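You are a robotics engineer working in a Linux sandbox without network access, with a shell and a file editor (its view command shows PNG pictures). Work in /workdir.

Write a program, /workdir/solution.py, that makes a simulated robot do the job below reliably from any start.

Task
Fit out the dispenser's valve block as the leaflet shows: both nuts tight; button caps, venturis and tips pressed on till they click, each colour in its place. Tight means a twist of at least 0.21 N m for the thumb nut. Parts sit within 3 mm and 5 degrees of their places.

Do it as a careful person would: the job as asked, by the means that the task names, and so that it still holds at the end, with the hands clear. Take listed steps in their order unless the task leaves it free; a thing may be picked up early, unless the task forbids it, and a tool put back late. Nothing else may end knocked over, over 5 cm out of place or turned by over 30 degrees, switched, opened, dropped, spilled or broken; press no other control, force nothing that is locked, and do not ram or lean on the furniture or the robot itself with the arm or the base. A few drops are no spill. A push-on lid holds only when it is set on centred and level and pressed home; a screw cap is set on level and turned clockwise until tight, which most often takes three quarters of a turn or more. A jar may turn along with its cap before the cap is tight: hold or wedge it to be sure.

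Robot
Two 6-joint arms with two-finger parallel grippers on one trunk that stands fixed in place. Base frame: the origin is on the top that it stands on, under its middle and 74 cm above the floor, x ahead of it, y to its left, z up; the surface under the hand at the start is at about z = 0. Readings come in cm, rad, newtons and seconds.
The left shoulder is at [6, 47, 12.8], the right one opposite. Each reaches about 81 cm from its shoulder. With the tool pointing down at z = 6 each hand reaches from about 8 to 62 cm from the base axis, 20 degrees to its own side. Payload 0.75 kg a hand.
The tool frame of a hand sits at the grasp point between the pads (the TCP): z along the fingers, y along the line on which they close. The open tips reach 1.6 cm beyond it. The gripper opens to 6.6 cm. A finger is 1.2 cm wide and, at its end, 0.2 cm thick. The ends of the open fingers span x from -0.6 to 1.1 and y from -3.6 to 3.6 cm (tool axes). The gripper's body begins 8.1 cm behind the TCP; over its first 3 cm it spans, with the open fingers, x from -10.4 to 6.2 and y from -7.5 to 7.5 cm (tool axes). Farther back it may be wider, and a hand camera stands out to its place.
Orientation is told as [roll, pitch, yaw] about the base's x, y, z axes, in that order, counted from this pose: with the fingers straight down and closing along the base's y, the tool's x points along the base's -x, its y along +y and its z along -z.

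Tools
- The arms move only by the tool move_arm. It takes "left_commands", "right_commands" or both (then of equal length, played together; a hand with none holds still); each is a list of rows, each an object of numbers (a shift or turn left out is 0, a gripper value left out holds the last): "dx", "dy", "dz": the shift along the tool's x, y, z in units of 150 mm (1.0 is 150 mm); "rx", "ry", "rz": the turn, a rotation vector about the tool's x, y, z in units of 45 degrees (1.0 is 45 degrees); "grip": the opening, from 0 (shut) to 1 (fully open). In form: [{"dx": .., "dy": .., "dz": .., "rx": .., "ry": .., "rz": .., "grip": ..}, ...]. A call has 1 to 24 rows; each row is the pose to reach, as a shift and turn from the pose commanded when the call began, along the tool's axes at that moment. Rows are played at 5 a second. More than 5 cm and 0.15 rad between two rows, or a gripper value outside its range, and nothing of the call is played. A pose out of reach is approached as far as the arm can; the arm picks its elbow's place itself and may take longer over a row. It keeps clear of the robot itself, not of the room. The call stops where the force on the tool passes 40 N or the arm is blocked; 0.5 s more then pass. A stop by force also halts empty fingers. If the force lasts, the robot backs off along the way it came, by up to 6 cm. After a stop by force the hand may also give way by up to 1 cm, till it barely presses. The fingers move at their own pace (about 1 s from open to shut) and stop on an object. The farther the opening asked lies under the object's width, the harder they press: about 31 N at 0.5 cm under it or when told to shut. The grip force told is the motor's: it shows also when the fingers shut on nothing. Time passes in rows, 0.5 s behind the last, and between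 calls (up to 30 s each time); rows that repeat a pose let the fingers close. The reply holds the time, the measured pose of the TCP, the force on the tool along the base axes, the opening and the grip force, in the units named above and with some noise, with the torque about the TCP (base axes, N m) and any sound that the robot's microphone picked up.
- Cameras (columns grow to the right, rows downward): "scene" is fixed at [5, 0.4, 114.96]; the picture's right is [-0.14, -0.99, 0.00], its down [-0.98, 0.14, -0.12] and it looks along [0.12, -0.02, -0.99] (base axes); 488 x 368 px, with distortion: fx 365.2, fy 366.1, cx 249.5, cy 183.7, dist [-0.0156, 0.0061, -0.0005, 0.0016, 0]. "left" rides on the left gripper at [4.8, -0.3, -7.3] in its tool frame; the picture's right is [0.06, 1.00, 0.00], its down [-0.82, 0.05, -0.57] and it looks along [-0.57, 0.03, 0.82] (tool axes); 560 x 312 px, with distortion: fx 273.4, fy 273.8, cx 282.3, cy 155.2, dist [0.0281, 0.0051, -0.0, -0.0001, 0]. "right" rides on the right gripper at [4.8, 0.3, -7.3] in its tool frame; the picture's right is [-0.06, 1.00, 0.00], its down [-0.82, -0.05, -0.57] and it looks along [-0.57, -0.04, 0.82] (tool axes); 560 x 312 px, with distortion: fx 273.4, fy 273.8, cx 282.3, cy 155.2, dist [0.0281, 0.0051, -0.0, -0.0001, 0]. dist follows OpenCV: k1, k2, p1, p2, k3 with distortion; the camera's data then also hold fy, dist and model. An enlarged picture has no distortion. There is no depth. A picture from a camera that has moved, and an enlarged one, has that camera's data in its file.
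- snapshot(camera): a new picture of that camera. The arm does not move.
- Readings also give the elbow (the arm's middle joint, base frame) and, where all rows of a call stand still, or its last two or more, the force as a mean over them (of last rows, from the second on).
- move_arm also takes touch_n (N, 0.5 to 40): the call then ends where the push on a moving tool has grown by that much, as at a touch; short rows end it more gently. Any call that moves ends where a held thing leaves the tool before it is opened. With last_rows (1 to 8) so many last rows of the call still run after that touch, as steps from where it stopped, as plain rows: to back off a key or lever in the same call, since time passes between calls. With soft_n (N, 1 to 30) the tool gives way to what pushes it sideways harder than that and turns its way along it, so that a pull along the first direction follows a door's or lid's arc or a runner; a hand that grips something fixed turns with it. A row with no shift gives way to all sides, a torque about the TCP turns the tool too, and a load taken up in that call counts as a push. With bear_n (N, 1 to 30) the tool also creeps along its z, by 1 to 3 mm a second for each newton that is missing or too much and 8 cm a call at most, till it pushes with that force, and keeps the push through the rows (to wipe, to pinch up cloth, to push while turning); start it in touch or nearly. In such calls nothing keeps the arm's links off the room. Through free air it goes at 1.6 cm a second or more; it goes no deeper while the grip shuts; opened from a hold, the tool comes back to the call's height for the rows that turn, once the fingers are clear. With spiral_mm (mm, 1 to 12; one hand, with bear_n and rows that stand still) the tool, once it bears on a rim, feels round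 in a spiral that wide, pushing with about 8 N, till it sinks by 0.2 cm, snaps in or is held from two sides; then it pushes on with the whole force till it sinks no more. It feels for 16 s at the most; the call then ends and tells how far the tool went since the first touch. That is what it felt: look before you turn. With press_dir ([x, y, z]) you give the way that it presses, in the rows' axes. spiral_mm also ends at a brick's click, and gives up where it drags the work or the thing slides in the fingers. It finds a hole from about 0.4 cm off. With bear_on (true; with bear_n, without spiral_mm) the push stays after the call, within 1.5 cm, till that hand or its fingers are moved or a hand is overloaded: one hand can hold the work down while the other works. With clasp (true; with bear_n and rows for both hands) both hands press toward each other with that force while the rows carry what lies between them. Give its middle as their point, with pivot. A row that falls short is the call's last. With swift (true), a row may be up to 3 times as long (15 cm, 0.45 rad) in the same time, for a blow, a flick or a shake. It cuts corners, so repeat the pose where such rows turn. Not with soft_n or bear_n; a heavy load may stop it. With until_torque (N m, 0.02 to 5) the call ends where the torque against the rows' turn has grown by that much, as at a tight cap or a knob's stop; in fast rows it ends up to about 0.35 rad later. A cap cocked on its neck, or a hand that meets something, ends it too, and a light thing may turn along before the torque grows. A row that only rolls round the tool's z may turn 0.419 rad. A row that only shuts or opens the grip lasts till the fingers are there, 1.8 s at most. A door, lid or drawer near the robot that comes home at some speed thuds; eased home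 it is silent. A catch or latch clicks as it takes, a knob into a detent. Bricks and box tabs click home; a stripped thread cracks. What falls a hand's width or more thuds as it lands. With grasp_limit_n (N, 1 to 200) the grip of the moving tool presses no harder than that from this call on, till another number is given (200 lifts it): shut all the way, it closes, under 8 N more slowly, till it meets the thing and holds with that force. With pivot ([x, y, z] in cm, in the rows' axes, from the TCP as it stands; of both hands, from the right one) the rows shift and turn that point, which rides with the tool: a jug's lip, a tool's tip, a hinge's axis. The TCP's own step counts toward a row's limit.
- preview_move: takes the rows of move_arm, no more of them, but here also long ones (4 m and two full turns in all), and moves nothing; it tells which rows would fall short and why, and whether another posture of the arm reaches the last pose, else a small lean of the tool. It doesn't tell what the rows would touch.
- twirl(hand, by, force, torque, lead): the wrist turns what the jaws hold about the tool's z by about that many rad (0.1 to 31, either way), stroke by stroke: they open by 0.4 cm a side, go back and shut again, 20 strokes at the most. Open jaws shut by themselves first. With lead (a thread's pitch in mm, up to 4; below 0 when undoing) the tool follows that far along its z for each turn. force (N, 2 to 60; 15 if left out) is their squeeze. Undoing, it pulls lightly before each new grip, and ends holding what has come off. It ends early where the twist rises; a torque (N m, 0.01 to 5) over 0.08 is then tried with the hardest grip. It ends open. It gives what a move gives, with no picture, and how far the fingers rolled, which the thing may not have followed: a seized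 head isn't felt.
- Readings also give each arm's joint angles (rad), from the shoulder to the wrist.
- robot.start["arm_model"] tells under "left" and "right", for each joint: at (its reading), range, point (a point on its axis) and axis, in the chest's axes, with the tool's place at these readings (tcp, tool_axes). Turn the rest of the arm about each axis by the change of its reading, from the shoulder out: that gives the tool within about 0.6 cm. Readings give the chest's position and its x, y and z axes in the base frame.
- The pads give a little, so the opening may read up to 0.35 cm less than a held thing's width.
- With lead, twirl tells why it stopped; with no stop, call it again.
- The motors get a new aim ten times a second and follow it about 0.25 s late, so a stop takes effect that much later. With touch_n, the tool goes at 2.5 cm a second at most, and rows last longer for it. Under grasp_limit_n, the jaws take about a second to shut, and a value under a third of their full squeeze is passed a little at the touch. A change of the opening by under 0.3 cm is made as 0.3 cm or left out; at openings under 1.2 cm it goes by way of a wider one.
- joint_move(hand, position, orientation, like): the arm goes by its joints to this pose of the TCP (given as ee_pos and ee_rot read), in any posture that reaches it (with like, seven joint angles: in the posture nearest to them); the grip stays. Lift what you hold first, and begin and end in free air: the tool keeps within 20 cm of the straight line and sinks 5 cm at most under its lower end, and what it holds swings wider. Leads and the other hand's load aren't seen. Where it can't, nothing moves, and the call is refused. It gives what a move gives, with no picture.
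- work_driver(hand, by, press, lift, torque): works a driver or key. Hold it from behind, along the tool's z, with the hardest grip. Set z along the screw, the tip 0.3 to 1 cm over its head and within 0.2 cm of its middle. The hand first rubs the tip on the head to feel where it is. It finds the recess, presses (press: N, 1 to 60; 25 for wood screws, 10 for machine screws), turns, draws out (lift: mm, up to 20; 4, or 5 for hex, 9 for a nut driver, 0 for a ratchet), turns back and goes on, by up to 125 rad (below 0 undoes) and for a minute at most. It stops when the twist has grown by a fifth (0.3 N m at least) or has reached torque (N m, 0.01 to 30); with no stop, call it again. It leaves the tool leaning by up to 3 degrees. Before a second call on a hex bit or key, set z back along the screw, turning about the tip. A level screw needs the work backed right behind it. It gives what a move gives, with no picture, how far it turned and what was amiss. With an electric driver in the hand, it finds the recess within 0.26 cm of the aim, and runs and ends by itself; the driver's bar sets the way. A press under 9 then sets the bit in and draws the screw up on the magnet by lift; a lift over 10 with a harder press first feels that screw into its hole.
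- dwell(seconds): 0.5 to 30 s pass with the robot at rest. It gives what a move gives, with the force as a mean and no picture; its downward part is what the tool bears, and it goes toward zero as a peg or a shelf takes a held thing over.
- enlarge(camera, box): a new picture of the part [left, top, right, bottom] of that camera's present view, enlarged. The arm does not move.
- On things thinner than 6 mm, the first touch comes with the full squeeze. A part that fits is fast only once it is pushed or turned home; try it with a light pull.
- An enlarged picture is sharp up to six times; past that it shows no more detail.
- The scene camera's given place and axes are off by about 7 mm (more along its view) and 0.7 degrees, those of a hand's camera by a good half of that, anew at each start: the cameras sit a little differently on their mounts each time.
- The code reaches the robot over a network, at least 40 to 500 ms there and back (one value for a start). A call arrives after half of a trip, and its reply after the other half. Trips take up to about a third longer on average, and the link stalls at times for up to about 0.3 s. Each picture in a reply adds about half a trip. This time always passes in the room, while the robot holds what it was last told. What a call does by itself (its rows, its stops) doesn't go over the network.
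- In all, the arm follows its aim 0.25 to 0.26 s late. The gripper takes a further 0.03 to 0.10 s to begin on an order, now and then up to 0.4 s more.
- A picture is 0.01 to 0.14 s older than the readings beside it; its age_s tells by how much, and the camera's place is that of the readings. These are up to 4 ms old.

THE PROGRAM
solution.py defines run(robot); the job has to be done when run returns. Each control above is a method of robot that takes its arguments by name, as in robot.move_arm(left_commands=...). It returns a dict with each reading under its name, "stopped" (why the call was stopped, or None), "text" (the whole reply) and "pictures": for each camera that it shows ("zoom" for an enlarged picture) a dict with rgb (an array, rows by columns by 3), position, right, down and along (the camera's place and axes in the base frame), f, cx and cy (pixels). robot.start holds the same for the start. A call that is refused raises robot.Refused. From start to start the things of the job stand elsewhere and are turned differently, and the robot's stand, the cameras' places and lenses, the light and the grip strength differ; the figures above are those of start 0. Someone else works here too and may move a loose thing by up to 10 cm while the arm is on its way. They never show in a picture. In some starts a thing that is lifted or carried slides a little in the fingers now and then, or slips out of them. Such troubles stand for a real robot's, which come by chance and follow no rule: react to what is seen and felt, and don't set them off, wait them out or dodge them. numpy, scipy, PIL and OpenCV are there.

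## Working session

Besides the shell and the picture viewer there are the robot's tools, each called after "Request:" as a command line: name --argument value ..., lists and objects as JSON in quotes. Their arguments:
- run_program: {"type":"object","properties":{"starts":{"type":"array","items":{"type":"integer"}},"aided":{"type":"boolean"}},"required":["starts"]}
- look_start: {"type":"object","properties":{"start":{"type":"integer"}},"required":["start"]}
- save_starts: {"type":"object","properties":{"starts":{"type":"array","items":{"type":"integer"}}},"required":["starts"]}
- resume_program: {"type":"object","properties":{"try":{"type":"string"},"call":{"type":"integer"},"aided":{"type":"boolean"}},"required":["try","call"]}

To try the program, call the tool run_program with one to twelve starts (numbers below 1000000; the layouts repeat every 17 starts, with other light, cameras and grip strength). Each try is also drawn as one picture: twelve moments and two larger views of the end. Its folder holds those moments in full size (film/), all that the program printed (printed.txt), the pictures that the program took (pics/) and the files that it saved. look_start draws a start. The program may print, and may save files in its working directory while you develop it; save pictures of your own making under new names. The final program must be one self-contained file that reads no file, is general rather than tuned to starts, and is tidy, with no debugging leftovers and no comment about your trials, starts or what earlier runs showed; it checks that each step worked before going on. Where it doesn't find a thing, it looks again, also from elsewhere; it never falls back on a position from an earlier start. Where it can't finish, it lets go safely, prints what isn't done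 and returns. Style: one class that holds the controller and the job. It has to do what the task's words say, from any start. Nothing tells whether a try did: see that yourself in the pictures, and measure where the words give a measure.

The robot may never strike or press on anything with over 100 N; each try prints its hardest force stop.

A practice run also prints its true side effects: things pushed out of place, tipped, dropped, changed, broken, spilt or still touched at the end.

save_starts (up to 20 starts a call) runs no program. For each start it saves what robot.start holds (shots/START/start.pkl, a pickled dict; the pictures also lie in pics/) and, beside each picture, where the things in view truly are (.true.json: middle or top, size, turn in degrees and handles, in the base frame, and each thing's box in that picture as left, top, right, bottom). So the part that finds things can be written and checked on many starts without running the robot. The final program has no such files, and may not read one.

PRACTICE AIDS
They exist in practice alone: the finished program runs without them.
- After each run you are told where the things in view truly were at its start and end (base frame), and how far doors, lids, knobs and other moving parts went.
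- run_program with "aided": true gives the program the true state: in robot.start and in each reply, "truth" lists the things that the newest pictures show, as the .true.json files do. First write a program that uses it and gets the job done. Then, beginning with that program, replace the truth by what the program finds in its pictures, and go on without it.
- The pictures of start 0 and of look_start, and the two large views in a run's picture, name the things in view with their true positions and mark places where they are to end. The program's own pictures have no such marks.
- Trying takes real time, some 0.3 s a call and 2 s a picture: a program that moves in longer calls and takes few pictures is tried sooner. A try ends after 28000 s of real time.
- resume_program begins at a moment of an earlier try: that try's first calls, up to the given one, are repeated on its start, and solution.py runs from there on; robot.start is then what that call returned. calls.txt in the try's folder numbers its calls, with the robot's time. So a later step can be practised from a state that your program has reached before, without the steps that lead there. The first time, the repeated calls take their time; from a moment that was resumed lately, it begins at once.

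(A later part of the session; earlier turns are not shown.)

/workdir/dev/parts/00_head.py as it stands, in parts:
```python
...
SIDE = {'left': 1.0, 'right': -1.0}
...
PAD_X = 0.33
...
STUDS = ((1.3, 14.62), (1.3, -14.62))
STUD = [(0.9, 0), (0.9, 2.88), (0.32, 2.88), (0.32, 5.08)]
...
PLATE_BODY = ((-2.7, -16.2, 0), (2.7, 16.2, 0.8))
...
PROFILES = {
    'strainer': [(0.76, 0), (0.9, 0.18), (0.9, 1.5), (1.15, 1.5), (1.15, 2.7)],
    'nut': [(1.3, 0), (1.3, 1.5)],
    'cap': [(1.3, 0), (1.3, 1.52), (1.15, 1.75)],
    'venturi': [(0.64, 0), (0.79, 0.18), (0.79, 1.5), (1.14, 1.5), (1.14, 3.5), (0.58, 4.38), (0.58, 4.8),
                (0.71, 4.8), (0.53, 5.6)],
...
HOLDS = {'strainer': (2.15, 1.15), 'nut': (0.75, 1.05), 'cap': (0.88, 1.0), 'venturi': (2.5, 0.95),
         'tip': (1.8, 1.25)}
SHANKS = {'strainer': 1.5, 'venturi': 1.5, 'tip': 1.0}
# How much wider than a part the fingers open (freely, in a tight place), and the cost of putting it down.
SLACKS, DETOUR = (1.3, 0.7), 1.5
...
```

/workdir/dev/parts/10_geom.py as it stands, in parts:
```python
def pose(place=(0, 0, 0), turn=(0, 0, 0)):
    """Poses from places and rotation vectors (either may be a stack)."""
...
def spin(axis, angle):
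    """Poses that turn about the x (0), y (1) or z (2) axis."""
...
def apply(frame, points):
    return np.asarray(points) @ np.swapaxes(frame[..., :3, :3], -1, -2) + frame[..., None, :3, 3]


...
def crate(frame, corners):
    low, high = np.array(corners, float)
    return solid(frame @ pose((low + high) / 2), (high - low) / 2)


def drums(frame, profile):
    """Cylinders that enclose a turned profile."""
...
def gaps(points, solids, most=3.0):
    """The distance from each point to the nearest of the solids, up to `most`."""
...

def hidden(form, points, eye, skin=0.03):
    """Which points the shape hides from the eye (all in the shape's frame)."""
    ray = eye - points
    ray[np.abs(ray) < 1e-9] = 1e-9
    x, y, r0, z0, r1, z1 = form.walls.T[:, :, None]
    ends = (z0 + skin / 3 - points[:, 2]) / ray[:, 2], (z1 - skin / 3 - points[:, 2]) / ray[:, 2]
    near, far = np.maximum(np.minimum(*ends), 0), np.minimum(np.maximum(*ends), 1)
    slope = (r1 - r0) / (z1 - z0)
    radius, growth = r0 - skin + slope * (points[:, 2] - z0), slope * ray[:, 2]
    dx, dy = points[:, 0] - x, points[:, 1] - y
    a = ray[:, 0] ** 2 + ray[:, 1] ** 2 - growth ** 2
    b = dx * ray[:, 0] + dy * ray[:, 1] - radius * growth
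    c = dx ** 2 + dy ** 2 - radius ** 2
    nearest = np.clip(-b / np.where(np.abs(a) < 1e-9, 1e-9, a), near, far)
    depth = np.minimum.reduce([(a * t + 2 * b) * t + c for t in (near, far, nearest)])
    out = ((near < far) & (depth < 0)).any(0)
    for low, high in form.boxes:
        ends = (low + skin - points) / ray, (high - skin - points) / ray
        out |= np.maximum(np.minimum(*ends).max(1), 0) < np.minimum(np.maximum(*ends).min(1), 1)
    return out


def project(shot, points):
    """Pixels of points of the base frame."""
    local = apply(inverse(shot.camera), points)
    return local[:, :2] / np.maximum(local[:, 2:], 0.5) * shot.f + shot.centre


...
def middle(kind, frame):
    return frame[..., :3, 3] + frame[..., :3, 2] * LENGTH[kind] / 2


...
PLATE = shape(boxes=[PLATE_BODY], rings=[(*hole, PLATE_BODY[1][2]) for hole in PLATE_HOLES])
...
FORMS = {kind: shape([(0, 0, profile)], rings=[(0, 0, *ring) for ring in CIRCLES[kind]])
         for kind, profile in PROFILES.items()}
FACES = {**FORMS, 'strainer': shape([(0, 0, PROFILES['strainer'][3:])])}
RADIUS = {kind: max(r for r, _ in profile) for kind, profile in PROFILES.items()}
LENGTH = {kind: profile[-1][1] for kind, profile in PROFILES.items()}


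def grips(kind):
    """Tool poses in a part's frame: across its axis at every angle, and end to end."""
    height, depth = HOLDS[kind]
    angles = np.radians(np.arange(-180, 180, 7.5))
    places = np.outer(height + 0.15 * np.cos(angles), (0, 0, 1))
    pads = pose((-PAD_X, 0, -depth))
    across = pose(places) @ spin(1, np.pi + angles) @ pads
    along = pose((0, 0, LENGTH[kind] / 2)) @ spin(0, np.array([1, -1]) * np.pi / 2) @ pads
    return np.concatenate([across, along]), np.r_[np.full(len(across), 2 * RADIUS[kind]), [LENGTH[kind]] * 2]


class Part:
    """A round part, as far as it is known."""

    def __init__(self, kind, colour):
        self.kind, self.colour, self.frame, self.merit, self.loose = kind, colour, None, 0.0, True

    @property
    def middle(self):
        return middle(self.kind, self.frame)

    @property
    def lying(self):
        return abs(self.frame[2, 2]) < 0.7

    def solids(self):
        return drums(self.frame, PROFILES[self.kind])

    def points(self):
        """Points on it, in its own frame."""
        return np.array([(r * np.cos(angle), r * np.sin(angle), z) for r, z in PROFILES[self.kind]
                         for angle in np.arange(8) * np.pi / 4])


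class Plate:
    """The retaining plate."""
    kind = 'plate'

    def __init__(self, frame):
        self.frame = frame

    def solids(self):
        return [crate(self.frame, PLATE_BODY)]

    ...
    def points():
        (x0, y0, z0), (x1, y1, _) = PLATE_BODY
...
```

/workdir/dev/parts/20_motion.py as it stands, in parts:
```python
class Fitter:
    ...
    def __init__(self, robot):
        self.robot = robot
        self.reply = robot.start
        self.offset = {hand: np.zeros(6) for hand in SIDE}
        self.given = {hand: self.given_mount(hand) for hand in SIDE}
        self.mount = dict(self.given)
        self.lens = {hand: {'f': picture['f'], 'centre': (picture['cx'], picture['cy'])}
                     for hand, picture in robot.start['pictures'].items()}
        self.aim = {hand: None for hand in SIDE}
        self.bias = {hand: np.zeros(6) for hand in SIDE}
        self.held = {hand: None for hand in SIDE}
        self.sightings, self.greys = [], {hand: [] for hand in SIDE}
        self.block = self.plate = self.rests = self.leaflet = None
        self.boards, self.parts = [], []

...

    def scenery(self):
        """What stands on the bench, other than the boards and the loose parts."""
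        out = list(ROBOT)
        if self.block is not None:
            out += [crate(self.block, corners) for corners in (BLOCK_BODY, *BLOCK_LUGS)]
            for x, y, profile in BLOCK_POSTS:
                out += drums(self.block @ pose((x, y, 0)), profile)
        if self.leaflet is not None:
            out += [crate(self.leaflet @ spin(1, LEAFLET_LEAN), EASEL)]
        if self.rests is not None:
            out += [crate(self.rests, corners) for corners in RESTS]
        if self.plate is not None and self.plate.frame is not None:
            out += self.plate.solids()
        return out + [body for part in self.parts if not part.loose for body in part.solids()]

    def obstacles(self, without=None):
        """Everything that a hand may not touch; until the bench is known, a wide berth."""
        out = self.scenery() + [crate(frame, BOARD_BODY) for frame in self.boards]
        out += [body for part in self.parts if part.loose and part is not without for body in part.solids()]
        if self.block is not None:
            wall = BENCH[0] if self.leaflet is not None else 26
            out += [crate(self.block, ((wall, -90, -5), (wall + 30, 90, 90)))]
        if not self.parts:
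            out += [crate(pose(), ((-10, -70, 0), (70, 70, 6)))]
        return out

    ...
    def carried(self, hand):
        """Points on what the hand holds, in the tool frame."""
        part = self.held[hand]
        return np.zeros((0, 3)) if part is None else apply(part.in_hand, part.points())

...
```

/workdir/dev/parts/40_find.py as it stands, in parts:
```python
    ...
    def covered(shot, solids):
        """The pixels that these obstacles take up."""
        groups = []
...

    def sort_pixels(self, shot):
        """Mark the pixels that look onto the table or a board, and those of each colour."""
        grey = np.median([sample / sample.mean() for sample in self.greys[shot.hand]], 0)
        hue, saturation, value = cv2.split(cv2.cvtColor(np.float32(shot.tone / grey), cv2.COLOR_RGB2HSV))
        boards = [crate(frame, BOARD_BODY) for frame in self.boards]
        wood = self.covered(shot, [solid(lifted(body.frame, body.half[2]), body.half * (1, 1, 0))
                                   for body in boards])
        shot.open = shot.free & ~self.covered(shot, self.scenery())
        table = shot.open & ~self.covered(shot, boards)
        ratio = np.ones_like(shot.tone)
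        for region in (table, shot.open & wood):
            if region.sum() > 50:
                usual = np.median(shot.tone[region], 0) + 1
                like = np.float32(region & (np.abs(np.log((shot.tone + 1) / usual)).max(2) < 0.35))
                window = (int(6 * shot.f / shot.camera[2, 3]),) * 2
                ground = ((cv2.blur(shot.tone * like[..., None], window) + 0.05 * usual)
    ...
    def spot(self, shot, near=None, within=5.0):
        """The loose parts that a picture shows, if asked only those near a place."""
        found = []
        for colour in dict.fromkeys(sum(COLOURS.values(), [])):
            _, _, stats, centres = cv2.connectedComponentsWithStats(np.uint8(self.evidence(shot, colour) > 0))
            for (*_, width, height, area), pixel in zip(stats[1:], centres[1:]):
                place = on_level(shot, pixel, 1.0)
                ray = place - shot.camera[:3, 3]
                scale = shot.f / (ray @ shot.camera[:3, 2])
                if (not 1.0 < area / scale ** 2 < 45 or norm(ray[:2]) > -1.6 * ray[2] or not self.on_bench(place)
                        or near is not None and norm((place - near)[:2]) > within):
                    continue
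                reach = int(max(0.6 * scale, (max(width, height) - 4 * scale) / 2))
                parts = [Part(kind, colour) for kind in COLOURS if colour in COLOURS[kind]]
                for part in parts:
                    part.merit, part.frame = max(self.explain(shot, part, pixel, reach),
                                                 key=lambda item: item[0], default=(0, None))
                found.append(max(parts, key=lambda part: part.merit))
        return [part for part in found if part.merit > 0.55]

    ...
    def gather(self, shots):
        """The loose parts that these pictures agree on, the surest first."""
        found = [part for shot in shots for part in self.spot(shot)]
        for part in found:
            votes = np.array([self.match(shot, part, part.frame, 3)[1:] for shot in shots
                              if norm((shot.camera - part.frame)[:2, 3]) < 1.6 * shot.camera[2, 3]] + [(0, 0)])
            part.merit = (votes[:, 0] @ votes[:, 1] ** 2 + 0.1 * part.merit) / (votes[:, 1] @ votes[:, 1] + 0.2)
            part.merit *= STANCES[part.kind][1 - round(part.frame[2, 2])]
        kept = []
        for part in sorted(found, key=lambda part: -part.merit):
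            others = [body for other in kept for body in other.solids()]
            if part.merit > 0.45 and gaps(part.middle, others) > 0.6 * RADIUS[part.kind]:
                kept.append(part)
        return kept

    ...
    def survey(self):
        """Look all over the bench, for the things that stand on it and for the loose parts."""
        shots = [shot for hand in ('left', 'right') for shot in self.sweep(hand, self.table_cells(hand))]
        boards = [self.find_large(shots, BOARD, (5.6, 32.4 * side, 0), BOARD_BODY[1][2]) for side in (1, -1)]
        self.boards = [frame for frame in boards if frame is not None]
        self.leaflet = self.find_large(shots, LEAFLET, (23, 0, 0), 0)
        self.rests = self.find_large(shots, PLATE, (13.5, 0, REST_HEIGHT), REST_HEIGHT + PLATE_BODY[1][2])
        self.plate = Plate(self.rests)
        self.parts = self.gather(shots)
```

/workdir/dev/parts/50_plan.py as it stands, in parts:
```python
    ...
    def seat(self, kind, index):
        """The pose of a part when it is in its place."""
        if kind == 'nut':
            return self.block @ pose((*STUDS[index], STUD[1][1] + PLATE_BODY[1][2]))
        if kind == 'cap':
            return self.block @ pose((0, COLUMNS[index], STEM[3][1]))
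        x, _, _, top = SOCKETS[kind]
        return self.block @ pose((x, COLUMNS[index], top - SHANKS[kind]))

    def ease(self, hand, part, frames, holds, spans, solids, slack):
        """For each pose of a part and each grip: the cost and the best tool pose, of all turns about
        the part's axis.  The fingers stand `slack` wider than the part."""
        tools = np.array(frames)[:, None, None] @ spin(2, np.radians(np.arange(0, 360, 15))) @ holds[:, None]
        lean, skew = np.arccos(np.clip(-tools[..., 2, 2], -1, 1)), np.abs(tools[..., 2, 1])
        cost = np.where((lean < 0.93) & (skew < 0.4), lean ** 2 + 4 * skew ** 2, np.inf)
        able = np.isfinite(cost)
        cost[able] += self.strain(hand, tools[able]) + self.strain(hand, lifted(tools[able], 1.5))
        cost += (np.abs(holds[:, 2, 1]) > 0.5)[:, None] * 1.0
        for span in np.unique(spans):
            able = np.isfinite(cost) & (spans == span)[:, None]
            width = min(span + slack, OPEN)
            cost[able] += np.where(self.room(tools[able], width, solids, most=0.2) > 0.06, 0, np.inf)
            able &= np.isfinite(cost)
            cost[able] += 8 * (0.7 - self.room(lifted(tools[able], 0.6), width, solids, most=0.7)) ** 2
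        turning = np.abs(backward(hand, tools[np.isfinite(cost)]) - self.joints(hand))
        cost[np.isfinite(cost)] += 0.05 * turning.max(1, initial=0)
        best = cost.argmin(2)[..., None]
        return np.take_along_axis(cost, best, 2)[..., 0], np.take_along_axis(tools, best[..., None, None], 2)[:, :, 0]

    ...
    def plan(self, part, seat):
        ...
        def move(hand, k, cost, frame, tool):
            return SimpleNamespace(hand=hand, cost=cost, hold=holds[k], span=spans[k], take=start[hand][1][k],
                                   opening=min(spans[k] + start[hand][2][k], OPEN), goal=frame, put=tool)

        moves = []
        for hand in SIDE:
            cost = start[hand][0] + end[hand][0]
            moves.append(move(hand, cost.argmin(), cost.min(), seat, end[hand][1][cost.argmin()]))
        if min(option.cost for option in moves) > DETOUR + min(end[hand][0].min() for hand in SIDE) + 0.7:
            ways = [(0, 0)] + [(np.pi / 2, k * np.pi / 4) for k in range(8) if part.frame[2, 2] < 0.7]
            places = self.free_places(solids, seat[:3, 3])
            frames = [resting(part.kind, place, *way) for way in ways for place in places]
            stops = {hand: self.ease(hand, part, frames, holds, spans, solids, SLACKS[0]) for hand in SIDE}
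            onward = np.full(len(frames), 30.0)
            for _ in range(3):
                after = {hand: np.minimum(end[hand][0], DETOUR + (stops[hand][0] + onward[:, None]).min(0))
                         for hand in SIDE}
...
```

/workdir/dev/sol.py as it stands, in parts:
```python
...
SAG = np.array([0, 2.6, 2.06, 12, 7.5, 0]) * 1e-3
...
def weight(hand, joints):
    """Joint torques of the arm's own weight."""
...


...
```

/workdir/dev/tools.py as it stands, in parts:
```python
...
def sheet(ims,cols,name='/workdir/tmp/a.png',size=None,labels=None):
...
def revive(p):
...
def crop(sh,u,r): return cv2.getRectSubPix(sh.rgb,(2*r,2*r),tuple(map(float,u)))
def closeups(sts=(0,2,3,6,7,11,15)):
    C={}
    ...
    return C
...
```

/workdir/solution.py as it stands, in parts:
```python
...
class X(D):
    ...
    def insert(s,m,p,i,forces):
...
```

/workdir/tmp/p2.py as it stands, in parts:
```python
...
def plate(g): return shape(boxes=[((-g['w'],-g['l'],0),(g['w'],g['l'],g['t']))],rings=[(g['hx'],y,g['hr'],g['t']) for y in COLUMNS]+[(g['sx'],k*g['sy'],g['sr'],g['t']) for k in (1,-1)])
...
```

View /workdir/start0/pics/000_scene.png

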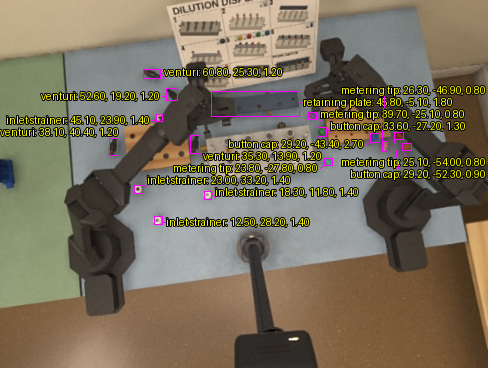

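```bash
cd /workdir
cat > tmp/v1.py <<'E'
import sys; sys.path.insert(0,'/workdir/dev')
from tools import *
s=revive('016_start15/D.pkl')
S=[sh for sh in s.shots if sh.tag in('hover tip','hover venturi','take venturi','take tip')]+[sh for sh in s.shots if sh.tag in('insert venturi',)][:3]
sheet([sh.rgb for sh in S],3,labels=[sh.tag for sh in S])
E
python tmp/v1.py
```

```text
(no output)
```

View /workdir/tmp/a.png

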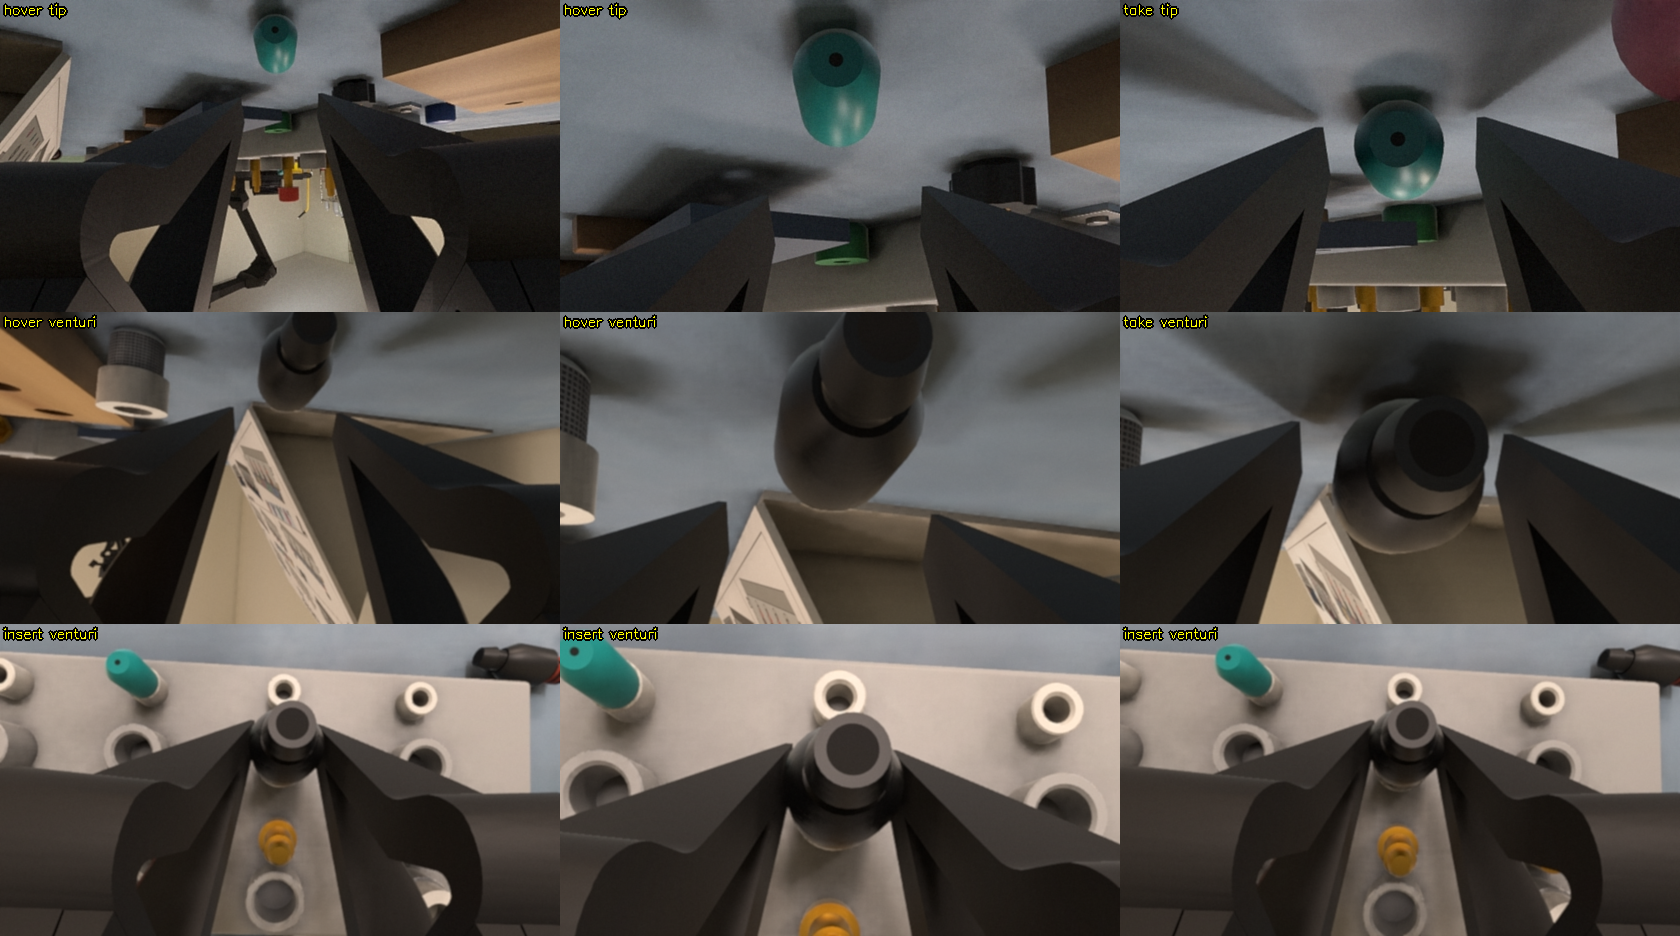

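```bash
cd /workdir && cat tmp/id.py; cat > tmp/n1.py <<'E'
import sys; sys.path.insert(0,'/workdir/dev')
from tools import *
s=revive('016_start15/D.pkl')
X=[];Y=[];L=[]
for e in s.log:
    if 'commands' in e and len(e['commands'])==4:
        h=e['hand']; ld=weight(h,e['q0']+s.offset[h]); X.append(e['commands'][0]-(e['q0']-SAG*ld)); Y.append(e['q']-e['q0']); L.append(e['commands'][-1]-(e['q0']-SAG*ld))
X,Y,L=[np.array(a)*1e3 for a in (X,Y,L)]
np.set_printoptions(precision=1)
for j in range(6):
    o=np.argsort(X[:,j]); print(j,'cmd',X[o,j]); print('  mov',Y[o,j])
print([e['reply']['text'] for e in s.log][30])
E
python tmp/n1.py
```

```text
import sys; sys.path.insert(0,'dev')
from vis0 import *
exec(open('tmp/k1.py').read().split('for st,B0')[0])
L=pickle.load(open('runs/010_start7/L.pkl','rb'))
for h,q0,log in L:
    dt=0.02; T=np.arange(log[0][1],log[-1][1]+dt,dt); kt=[T[0]]; ku=[q0]; idx=[]; Q=[]; QJ=[]
    for qs,t,P,qj,f in log:
        if qs:
            ts=t-0.5-0.2*len(qs); kt.append(ts); ku.append(ku[-1])
            for k,q in enumerate(qs): kt.append(ts+0.2*(k+1)); ku.append(q)
        idx.append(int(round((t-T[0])/dt))); Q.append(min(ik(h,*P),key=lambda a:abs(a-q0).max())-q0); QJ.append(qj-q0)
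    ku=np.array(ku)-q0; Q=np.array(Q)*1e3
    def sim(x):
        sag,b,tc,tv,dl=x.reshape(5,6)
        U=np.array([np.interp(T-dl[j],kt,ku[:,j]*1e3) for j in range(6)]).T-sag
        q=Q[0].copy(); out=np.zeros((len(T),6)); a=1-np.exp(-dt/np.abs(tv))
        for i in range(len(T)):
            e=U[i]-q; c=np.clip(e,-b,b); q=q+c*dt/tc+(e-c)*a; out[i]=q
        return out[idx]
    x0=np.r_[-Q.mean(0),[2.5,12,6,2,2,4],[3]*6,[.15]*6,[.12]*6]
    sp=np.tile(np.eye(6),(len(Q),5))
    s=least_squares(lambda x:(sim(x)-Q).ravel(),x0,jac_sparsity=sp,bounds=(np.r_[[-99]*6,[0]*6,[.1]*6,[.02]*6,[0]*6],np.r_[[99]*12,[50]*6,[2]*6,[.45]*6]),x_scale=np.abs(x0)+.1,max_nfev=25)
    print(h,'g',grav(h,q0)); print(s.x.reshape(5,6)); print('res',(sim(s.x)-Q).std(0),'std',Q.std(0),'qj',(np.array(QJ)*1e3-Q).std(0))
0 cmd [-6.9 -5.6 -5.2 -4.4 -4.1 -3.9 -1.9 -1.3 -1.1 -0.6 -0.1  0.   0.1  0.6  0.9  1.1  1.1  8. ]
  mov [-2.7 -6.6 -1.  -0.5 -1.9  0.3 -0.3 -0.6  0.6  0.2 -0.6 -0.5  0.   0.4  0.4 -0.2  1.5  4.7]
1 cmd [-27.3 -25.5 -21.9 -21.2 -19.  -18.9 -17.7 -17.7 -12.3  -2.5   0.7  10.3  12.7  13.5  16.7  17.   17.3  18.3]
  mov [-38.5 -49.8 -40.9 -36.4  -1.1   0.1  -6.2  -3.9  -3.    0.6   0.2   0.8   1.5   0.2   5.5   0.1   5.2   5. ]
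2 cmd [-13.6 -13.3  -9.5  -8.9  -8.7  -6.7  -3.7  -1.4   0.1   0.9   2.    4.4   4.7   6.4   6.5   9.3  11.1  12.3]
  mov [-30.5 -32.7  -4.3  -9.2  -4.3  -2.5  -4.   -5.9  -1.1  -0.5  -0.4   2.3   0.4   0.1   4.    6.4   4.6   9.8]
3 cmd [-9.5 -7.2 -5.  -4.2 -2.3 -1.6 -0.9  0.5  3.5  3.6  3.9  4.1  5.   5.7  6.4  7.1  7.6  9.2]
  mov [-33.4  -6.5  -7.1  -2.5   0.4  -4.4   0.3   1.3   4.8  -1.3   3.7  -0.6   1.2   1.8   0.2   6.1   2.2  10.3]
4 cmd [-8.9 -8.7 -8.2 -6.3 -5.1 -5.1 -1.2  1.7  2.7  3.   4.8  5.4  5.7  6.5  9.8 10.1 22.6 23.5]
  mov [ -7.6  -4.  -11.3  -5.4  -2.8  -3.9  -1.1   5.    0.2   0.4   2.    6.7   4.   21.8  30.5   9.2  75.7  84.9]
5 cmd [-11.  -10.   -9.1  -9.   -7.2  -6.3  -4.5  -3.4  -2.1  -0.4  -0.2   2.9   3.2   6.5   6.7   9.    9.2  20.5]
  mov [-5.  -8.  -1.  -6.5  0.4 -6.5 -2.1  0.2 -3.1  2.4  1.3  1.4  1.7  8.5  1.3 32.6  5.6 70.2]
time: 281.5
left_ee_pos: [27.99, 45.88, 21.87]
left_ee_rot: [0.002, -0.035, -0.004]
left_contact_force: [1.1, -0.7, 0.1]
left_moment: [-0.03, -0.04, -0.01]
left_width: 3.08
left_gripper_force: 0.0
left_joint angles: [0.054, -0.485, 0.0, 2.065, -0.003, 1.527, 0.049]
left_elbow: [-2.68, 47.49, 42.12]
right_ee_pos: [31.18, -4.64, 10.84]
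right_ee_rot: [0.014, -0.021, -0.026]
right_contact_force: [0.7, 0.8, -1.3]
right_moment: [0.08, -0.01, -0.02]
right_width: 2.45
right_gripper_force: 28.6
right_joint angles: [1.038, 0.49, 0.0, 1.269, -0.01, 1.36, 1.066]
right_elbow: [15.81, -30.3, 36.48]
right joints allow a turn about the tool's z of: [1.92, -4.014]
chest position: [-0.0, 0.01, 12.8]
chest axes: [[1.0, 0.0, 0.0], [0.0, 1.0, 0.0], [0.0, 0.0, 1.0]]
```

```bash
cd /workdir && python - <<'E'
import re
def sub(path,a,b,n=1):
    t=open(path).read(); assert t.count(a)>=1,(path,a); 
    if n==1: assert t.count(a)==1,(path,a,t.count(a))
    open(path,'w').write(t.replace(a,b))
g='dev/parts/10_geom.py'; t=open(g).read()
t=t[:t.index('def grips(kind):')]+'''def grips(kind):
    """Tool poses in a part's frame, and the part's width between the fingers for each."""
    height, depth = HOLDS[kind]
    angles = np.radians(np.arange(-180, 180, 7.5))
    pads = pose((0 if kind == 'nut' else -PAD_X, 0, -depth))
    across = pose(np.outer(height + 0.15 * np.cos(angles), (0, 0, 1))) @ spin(1, np.pi + angles) @ pads
    if kind == 'plate':
        holds = np.concatenate([spin(2, turn) @ across for turn in (np.pi / 2, -np.pi / 2)])
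        return holds, np.full(len(holds), 2 * RADIUS[kind])
    along = pose((0, 0, LENGTH[kind] / 2)) @ spin(0, np.array([1, -1]) * np.pi / 2) @ pads
    return np.concatenate([across, along]), np.r_[np.full(len(across), 2 * RADIUS[kind]), [LENGTH[kind]] * 2]


def new_part(kind, colour, frame=None, merit=0.0):
    """A part as far as it is known.  Its state is loose, held, seated or gone."""
    return SimpleNamespace(kind=kind, colour=colour, frame=frame, merit=merit, state='loose', examined=False)


def centre_of(part):
    return middle(part.kind, part.frame)


def lies(frame):
    return abs(frame[2, 2]) < 0.7


def bodies(parts):
    """These parts as obstacles."""
    return [body for part in parts for body in (
        [crate(part.frame, PLATE_BODY)] if part.kind == 'plate' else drums(part.frame, PROFILES[part.kind]))]


def skin(kind):
    """Points on a part, in its own frame."""
    if kind == 'plate':
        (x0, y0, z0), (x1, y1, _) = PLATE_BODY
        return np.array([(x, y, z0) for x in np.linspace(x0, x1, 4) for y in np.linspace(y0, y1, 25)])
    return np.array([(r * np.cos(angle), r * np.sin(angle), z) for r, z in PROFILES[kind]
                     for angle in np.arange(8) * np.pi / 4])


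'''
t=t.replace("""         for kind, profile in PROFILES.items()}
FACES""","""         for kind, profile in PROFILES.items()} | {'plate': PLATE}
FACES""")
t=t.replace("for kind, profile in PROFILES.items()}\nLENGTH","for kind, profile in PROFILES.items()} | {'plate': PLATE_BODY[1][0]}\nLENGTH")
t=t.replace("LENGTH = {kind: profile[-1][1] for kind, profile in PROFILES.items()}","LENGTH = {kind: profile[-1][1] for kind, profile in PROFILES.items()} | {'plate': PLATE_BODY[1][2]}")
t=t.replace("def hidden(form, points, eye, skin=0.03):","def hidden(form, points, eye, slack=0.03):")
a=t.index('def hidden('); b=t.index('def project(')
t=t[:a]+t[a:b].replace('skin','slack')+t[b:]
open(g,'w').write(t)
h='dev/parts/00_head.py'
sub(h,"""'tip': (1.8, 1.25)}
SHANKS = {'strainer': 1.5, 'venturi': 1.5, 'tip': 1.0}""","""'tip': (1.8, 1.25), 'plate': (0.25, 0.9)}
# How far above its seat a part first meets it.
ENTRY = {'strainer': 1.5, 'plate': 2.2, 'nut': 1.4, 'cap': 0.85, 'venturi': 1.5, 'tip': 1.0}""")
m='dev/parts/20_motion.py'
sub(m,"self.block = self.plate = self.rests = self.leaflet = None","self.block = self.rests = self.leaflet = None")
sub(m,"""        if self.plate is not None and self.plate.frame is not None:
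            out += self.plate.solids()
        return out + [body for part in self.parts if not part.loose for body in part.solids()]
""","""        return out + bodies(self.those('seated'))
""")
sub(m,"""    def scenery(self):""","""    def those(self, state, kind=None):
        return [part for part in self.parts if part.state == state and kind in (None, part.kind)]

    def scenery(self):""")
sub(m,"out += [body for part in self.parts if part.loose and part is not without for body in part.solids()]","out += bodies(part for part in self.those('loose') if part is not without)")
sub(m,"apply(part.in_hand, part.points())","apply(part.in_hand, skin(part.kind))")
f='dev/parts/40_find.py'
sub(f,"~self.covered(shot, self.scenery())","~self.covered(shot, self.scenery() + bodies(self.those('loose', 'plate')))")
sub(f,"Part(kind, colour)","new_part(kind, colour)")
sub(f,"""            others = [body for other in kept for body in other.solids()]
            if part.merit > 0.45 and gaps(part.middle, others) >""","""            if part.merit > 0.45 and gaps(centre_of(part), bodies(kept)) >""")
sub(f,"""        self.plate = Plate(self.rests)
        self.parts = self.gather(shots)""","""        self.parts = [new_part('plate', 'dark', self.rests, 1.0)] * (self.rests is not None)
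        self.parts += self.gather(shots)""")
p='dev/parts/50_plan.py'
sub(p,"""        if kind == 'nut':
            return self.block""","""        if kind == 'plate':
            return self.block @ pose((STUDS[0][0], 0, STUD[1][1]))
        if kind == 'nut':
            return self.block""")
sub(p,"SHANKS","ENTRY")
sub(p,"""        tools = np.array(frames)[:, None, None] @ spin(2, np.radians(np.arange(0, 360, 15))) @ holds[:, None]
""","""        turns = np.radians(np.arange(0, 1 if part.kind == 'plate' else 360, 15))
        tools = np.array(frames)[:, None, None] @ spin(2, turns) @ holds[:, None]
""")
sub(p,"if min(option.cost for option in moves) > DETOUR + min(end[hand][0].min() for hand in SIDE) + 0.7:","""ideal = min(end[hand][0].min() for hand in SIDE)
        if part.kind != 'plate' and min(option.cost for option in moves) > ideal + DETOUR + 0.7:""")
E
grep -n "Part\b\|Plate\b\|\.loose\|\.solids()\|\.middle\|self.plate" dev/parts/*.py; python --version; cat dev/build.py; cat runs/015_start15/log.txt | head -20; cat runs/016_start15/calls.txt | head -5
```

```text
dev/parts/60_hands.py:10:        out += [(PLATE, self.plate.frame)] * (self.plate.frame is not None)
dev/parts/60_hands.py:11:        return out + [(FORMS[part.kind], part.frame) for part in self.parts if not part.loose]
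Python 3.13.15
import glob
open('/workdir/dev/sol.py','w').write(''.join(open(f).read() for f in sorted(glob.glob('/workdir/dev/parts/*.py'))))
[108 208] TEXT move_arm None right hand out of reach, approached as far as the arm can: row 18 (row 18: the arm would meet the robot's body; short by 0.7 cm and 0.035 rad) / right joints allow a turn about the tool's z of: [0.175, -2.094]
[112 217] cap blue [ 25.32 -20.94   0.88] 0.88 [0. 0. 1.]
[112 217] tip purple [ 25.7  -31.49   0.75] 0.88 [ 0.87 -0.5   0.  ]
[112 217] strainer pale [40.97 48.56  1.35] 0.87 [0. 0. 1.]
[112 217] cap red [ 39.75 -32.43   2.68] 0.87 [0. 0. 1.]
[112 217] tip teal [ 47.7  -22.15   0.75] 0.87 [ 0.71 -0.71  0.  ]
[112 217] tip pink [ 49.96 -28.23   0.75] 0.86 [ 0.71 -0.71  0.  ]
[112 217] venturi black [14.57 24.5   1.14] 0.86 [ 0.5  -0.87  0.  ]
[112 217] tip orange [ 42.25 -49.05   0.75] 0.84 [0. 1. 0.]
[112 217] venturi black [19.36 16.98  1.14] 0.82 [-0. -1.  0.]
[112 217] nut black [ 32.83 -48.94   0.75] 0.82 [0. 0. 1.]
[112 217] strainer pale [29.29 47.49  1.35] 0.81 [0. 0. 1.]
[112 217] nut black [ 39.16 -19.81   0.75] 0.8 [0. 0. 1.]
[112 217] strainer pale [45.48 30.84  1.35] 0.8 [0. 0. 1.]
[112 217] venturi black [50.75 33.59  1.14] 0.79 [-0.26  0.97  0.  ]
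[112 217] strainer pale [15.23 36.32  1.35] 0.79 [0. 0. 1.]
[112 217] venturi black [35.53 42.45  1.14] 0.77 [1. 0. 0.]
[112 217] cap yellow [ 32.03 -31.15   2.68] 0.75 [0. 0. 1.]
[112 217] cap green [ 36.7  -10.73   0.88] 0.72 [0. 0. 1.]
[112 217] strainer pale [15.19 38.16  1.15] 0.5 [ 0.26 -0.97  0.  ]
1 0.8 s joint_move
2 4.0 s move_arm
3 4.9 s joint_move
4 9.3 s move_arm
5 9.4 s enlarge
```

```bash
cd /workdir && cat > dev/parts/60_hands.py <<'E'
E
python dev/build.py && cat > tmp/c1.py <<'E'
import sys; sys.path.insert(0,'/workdir/dev')
from tools import *
C=closeups((0,2,7,11,15))
print({k:len(v) for k,v in C.items()})
K=[k for k in C if 'cap' in k]
ims=[];lab=[]
for k in K:
    for st,sh,u in C[k]: ims.append(crop(sh,u,75)); lab.append(st)
print(len(ims))
sheet(ims[:84],14,size=(120,120),labels=lab)
E
python tmp/c1.py
```

```text
{'metering tip': 37, 'button cap': 36, 'inlet strainer': 40, 'venturi': 39}
36
```

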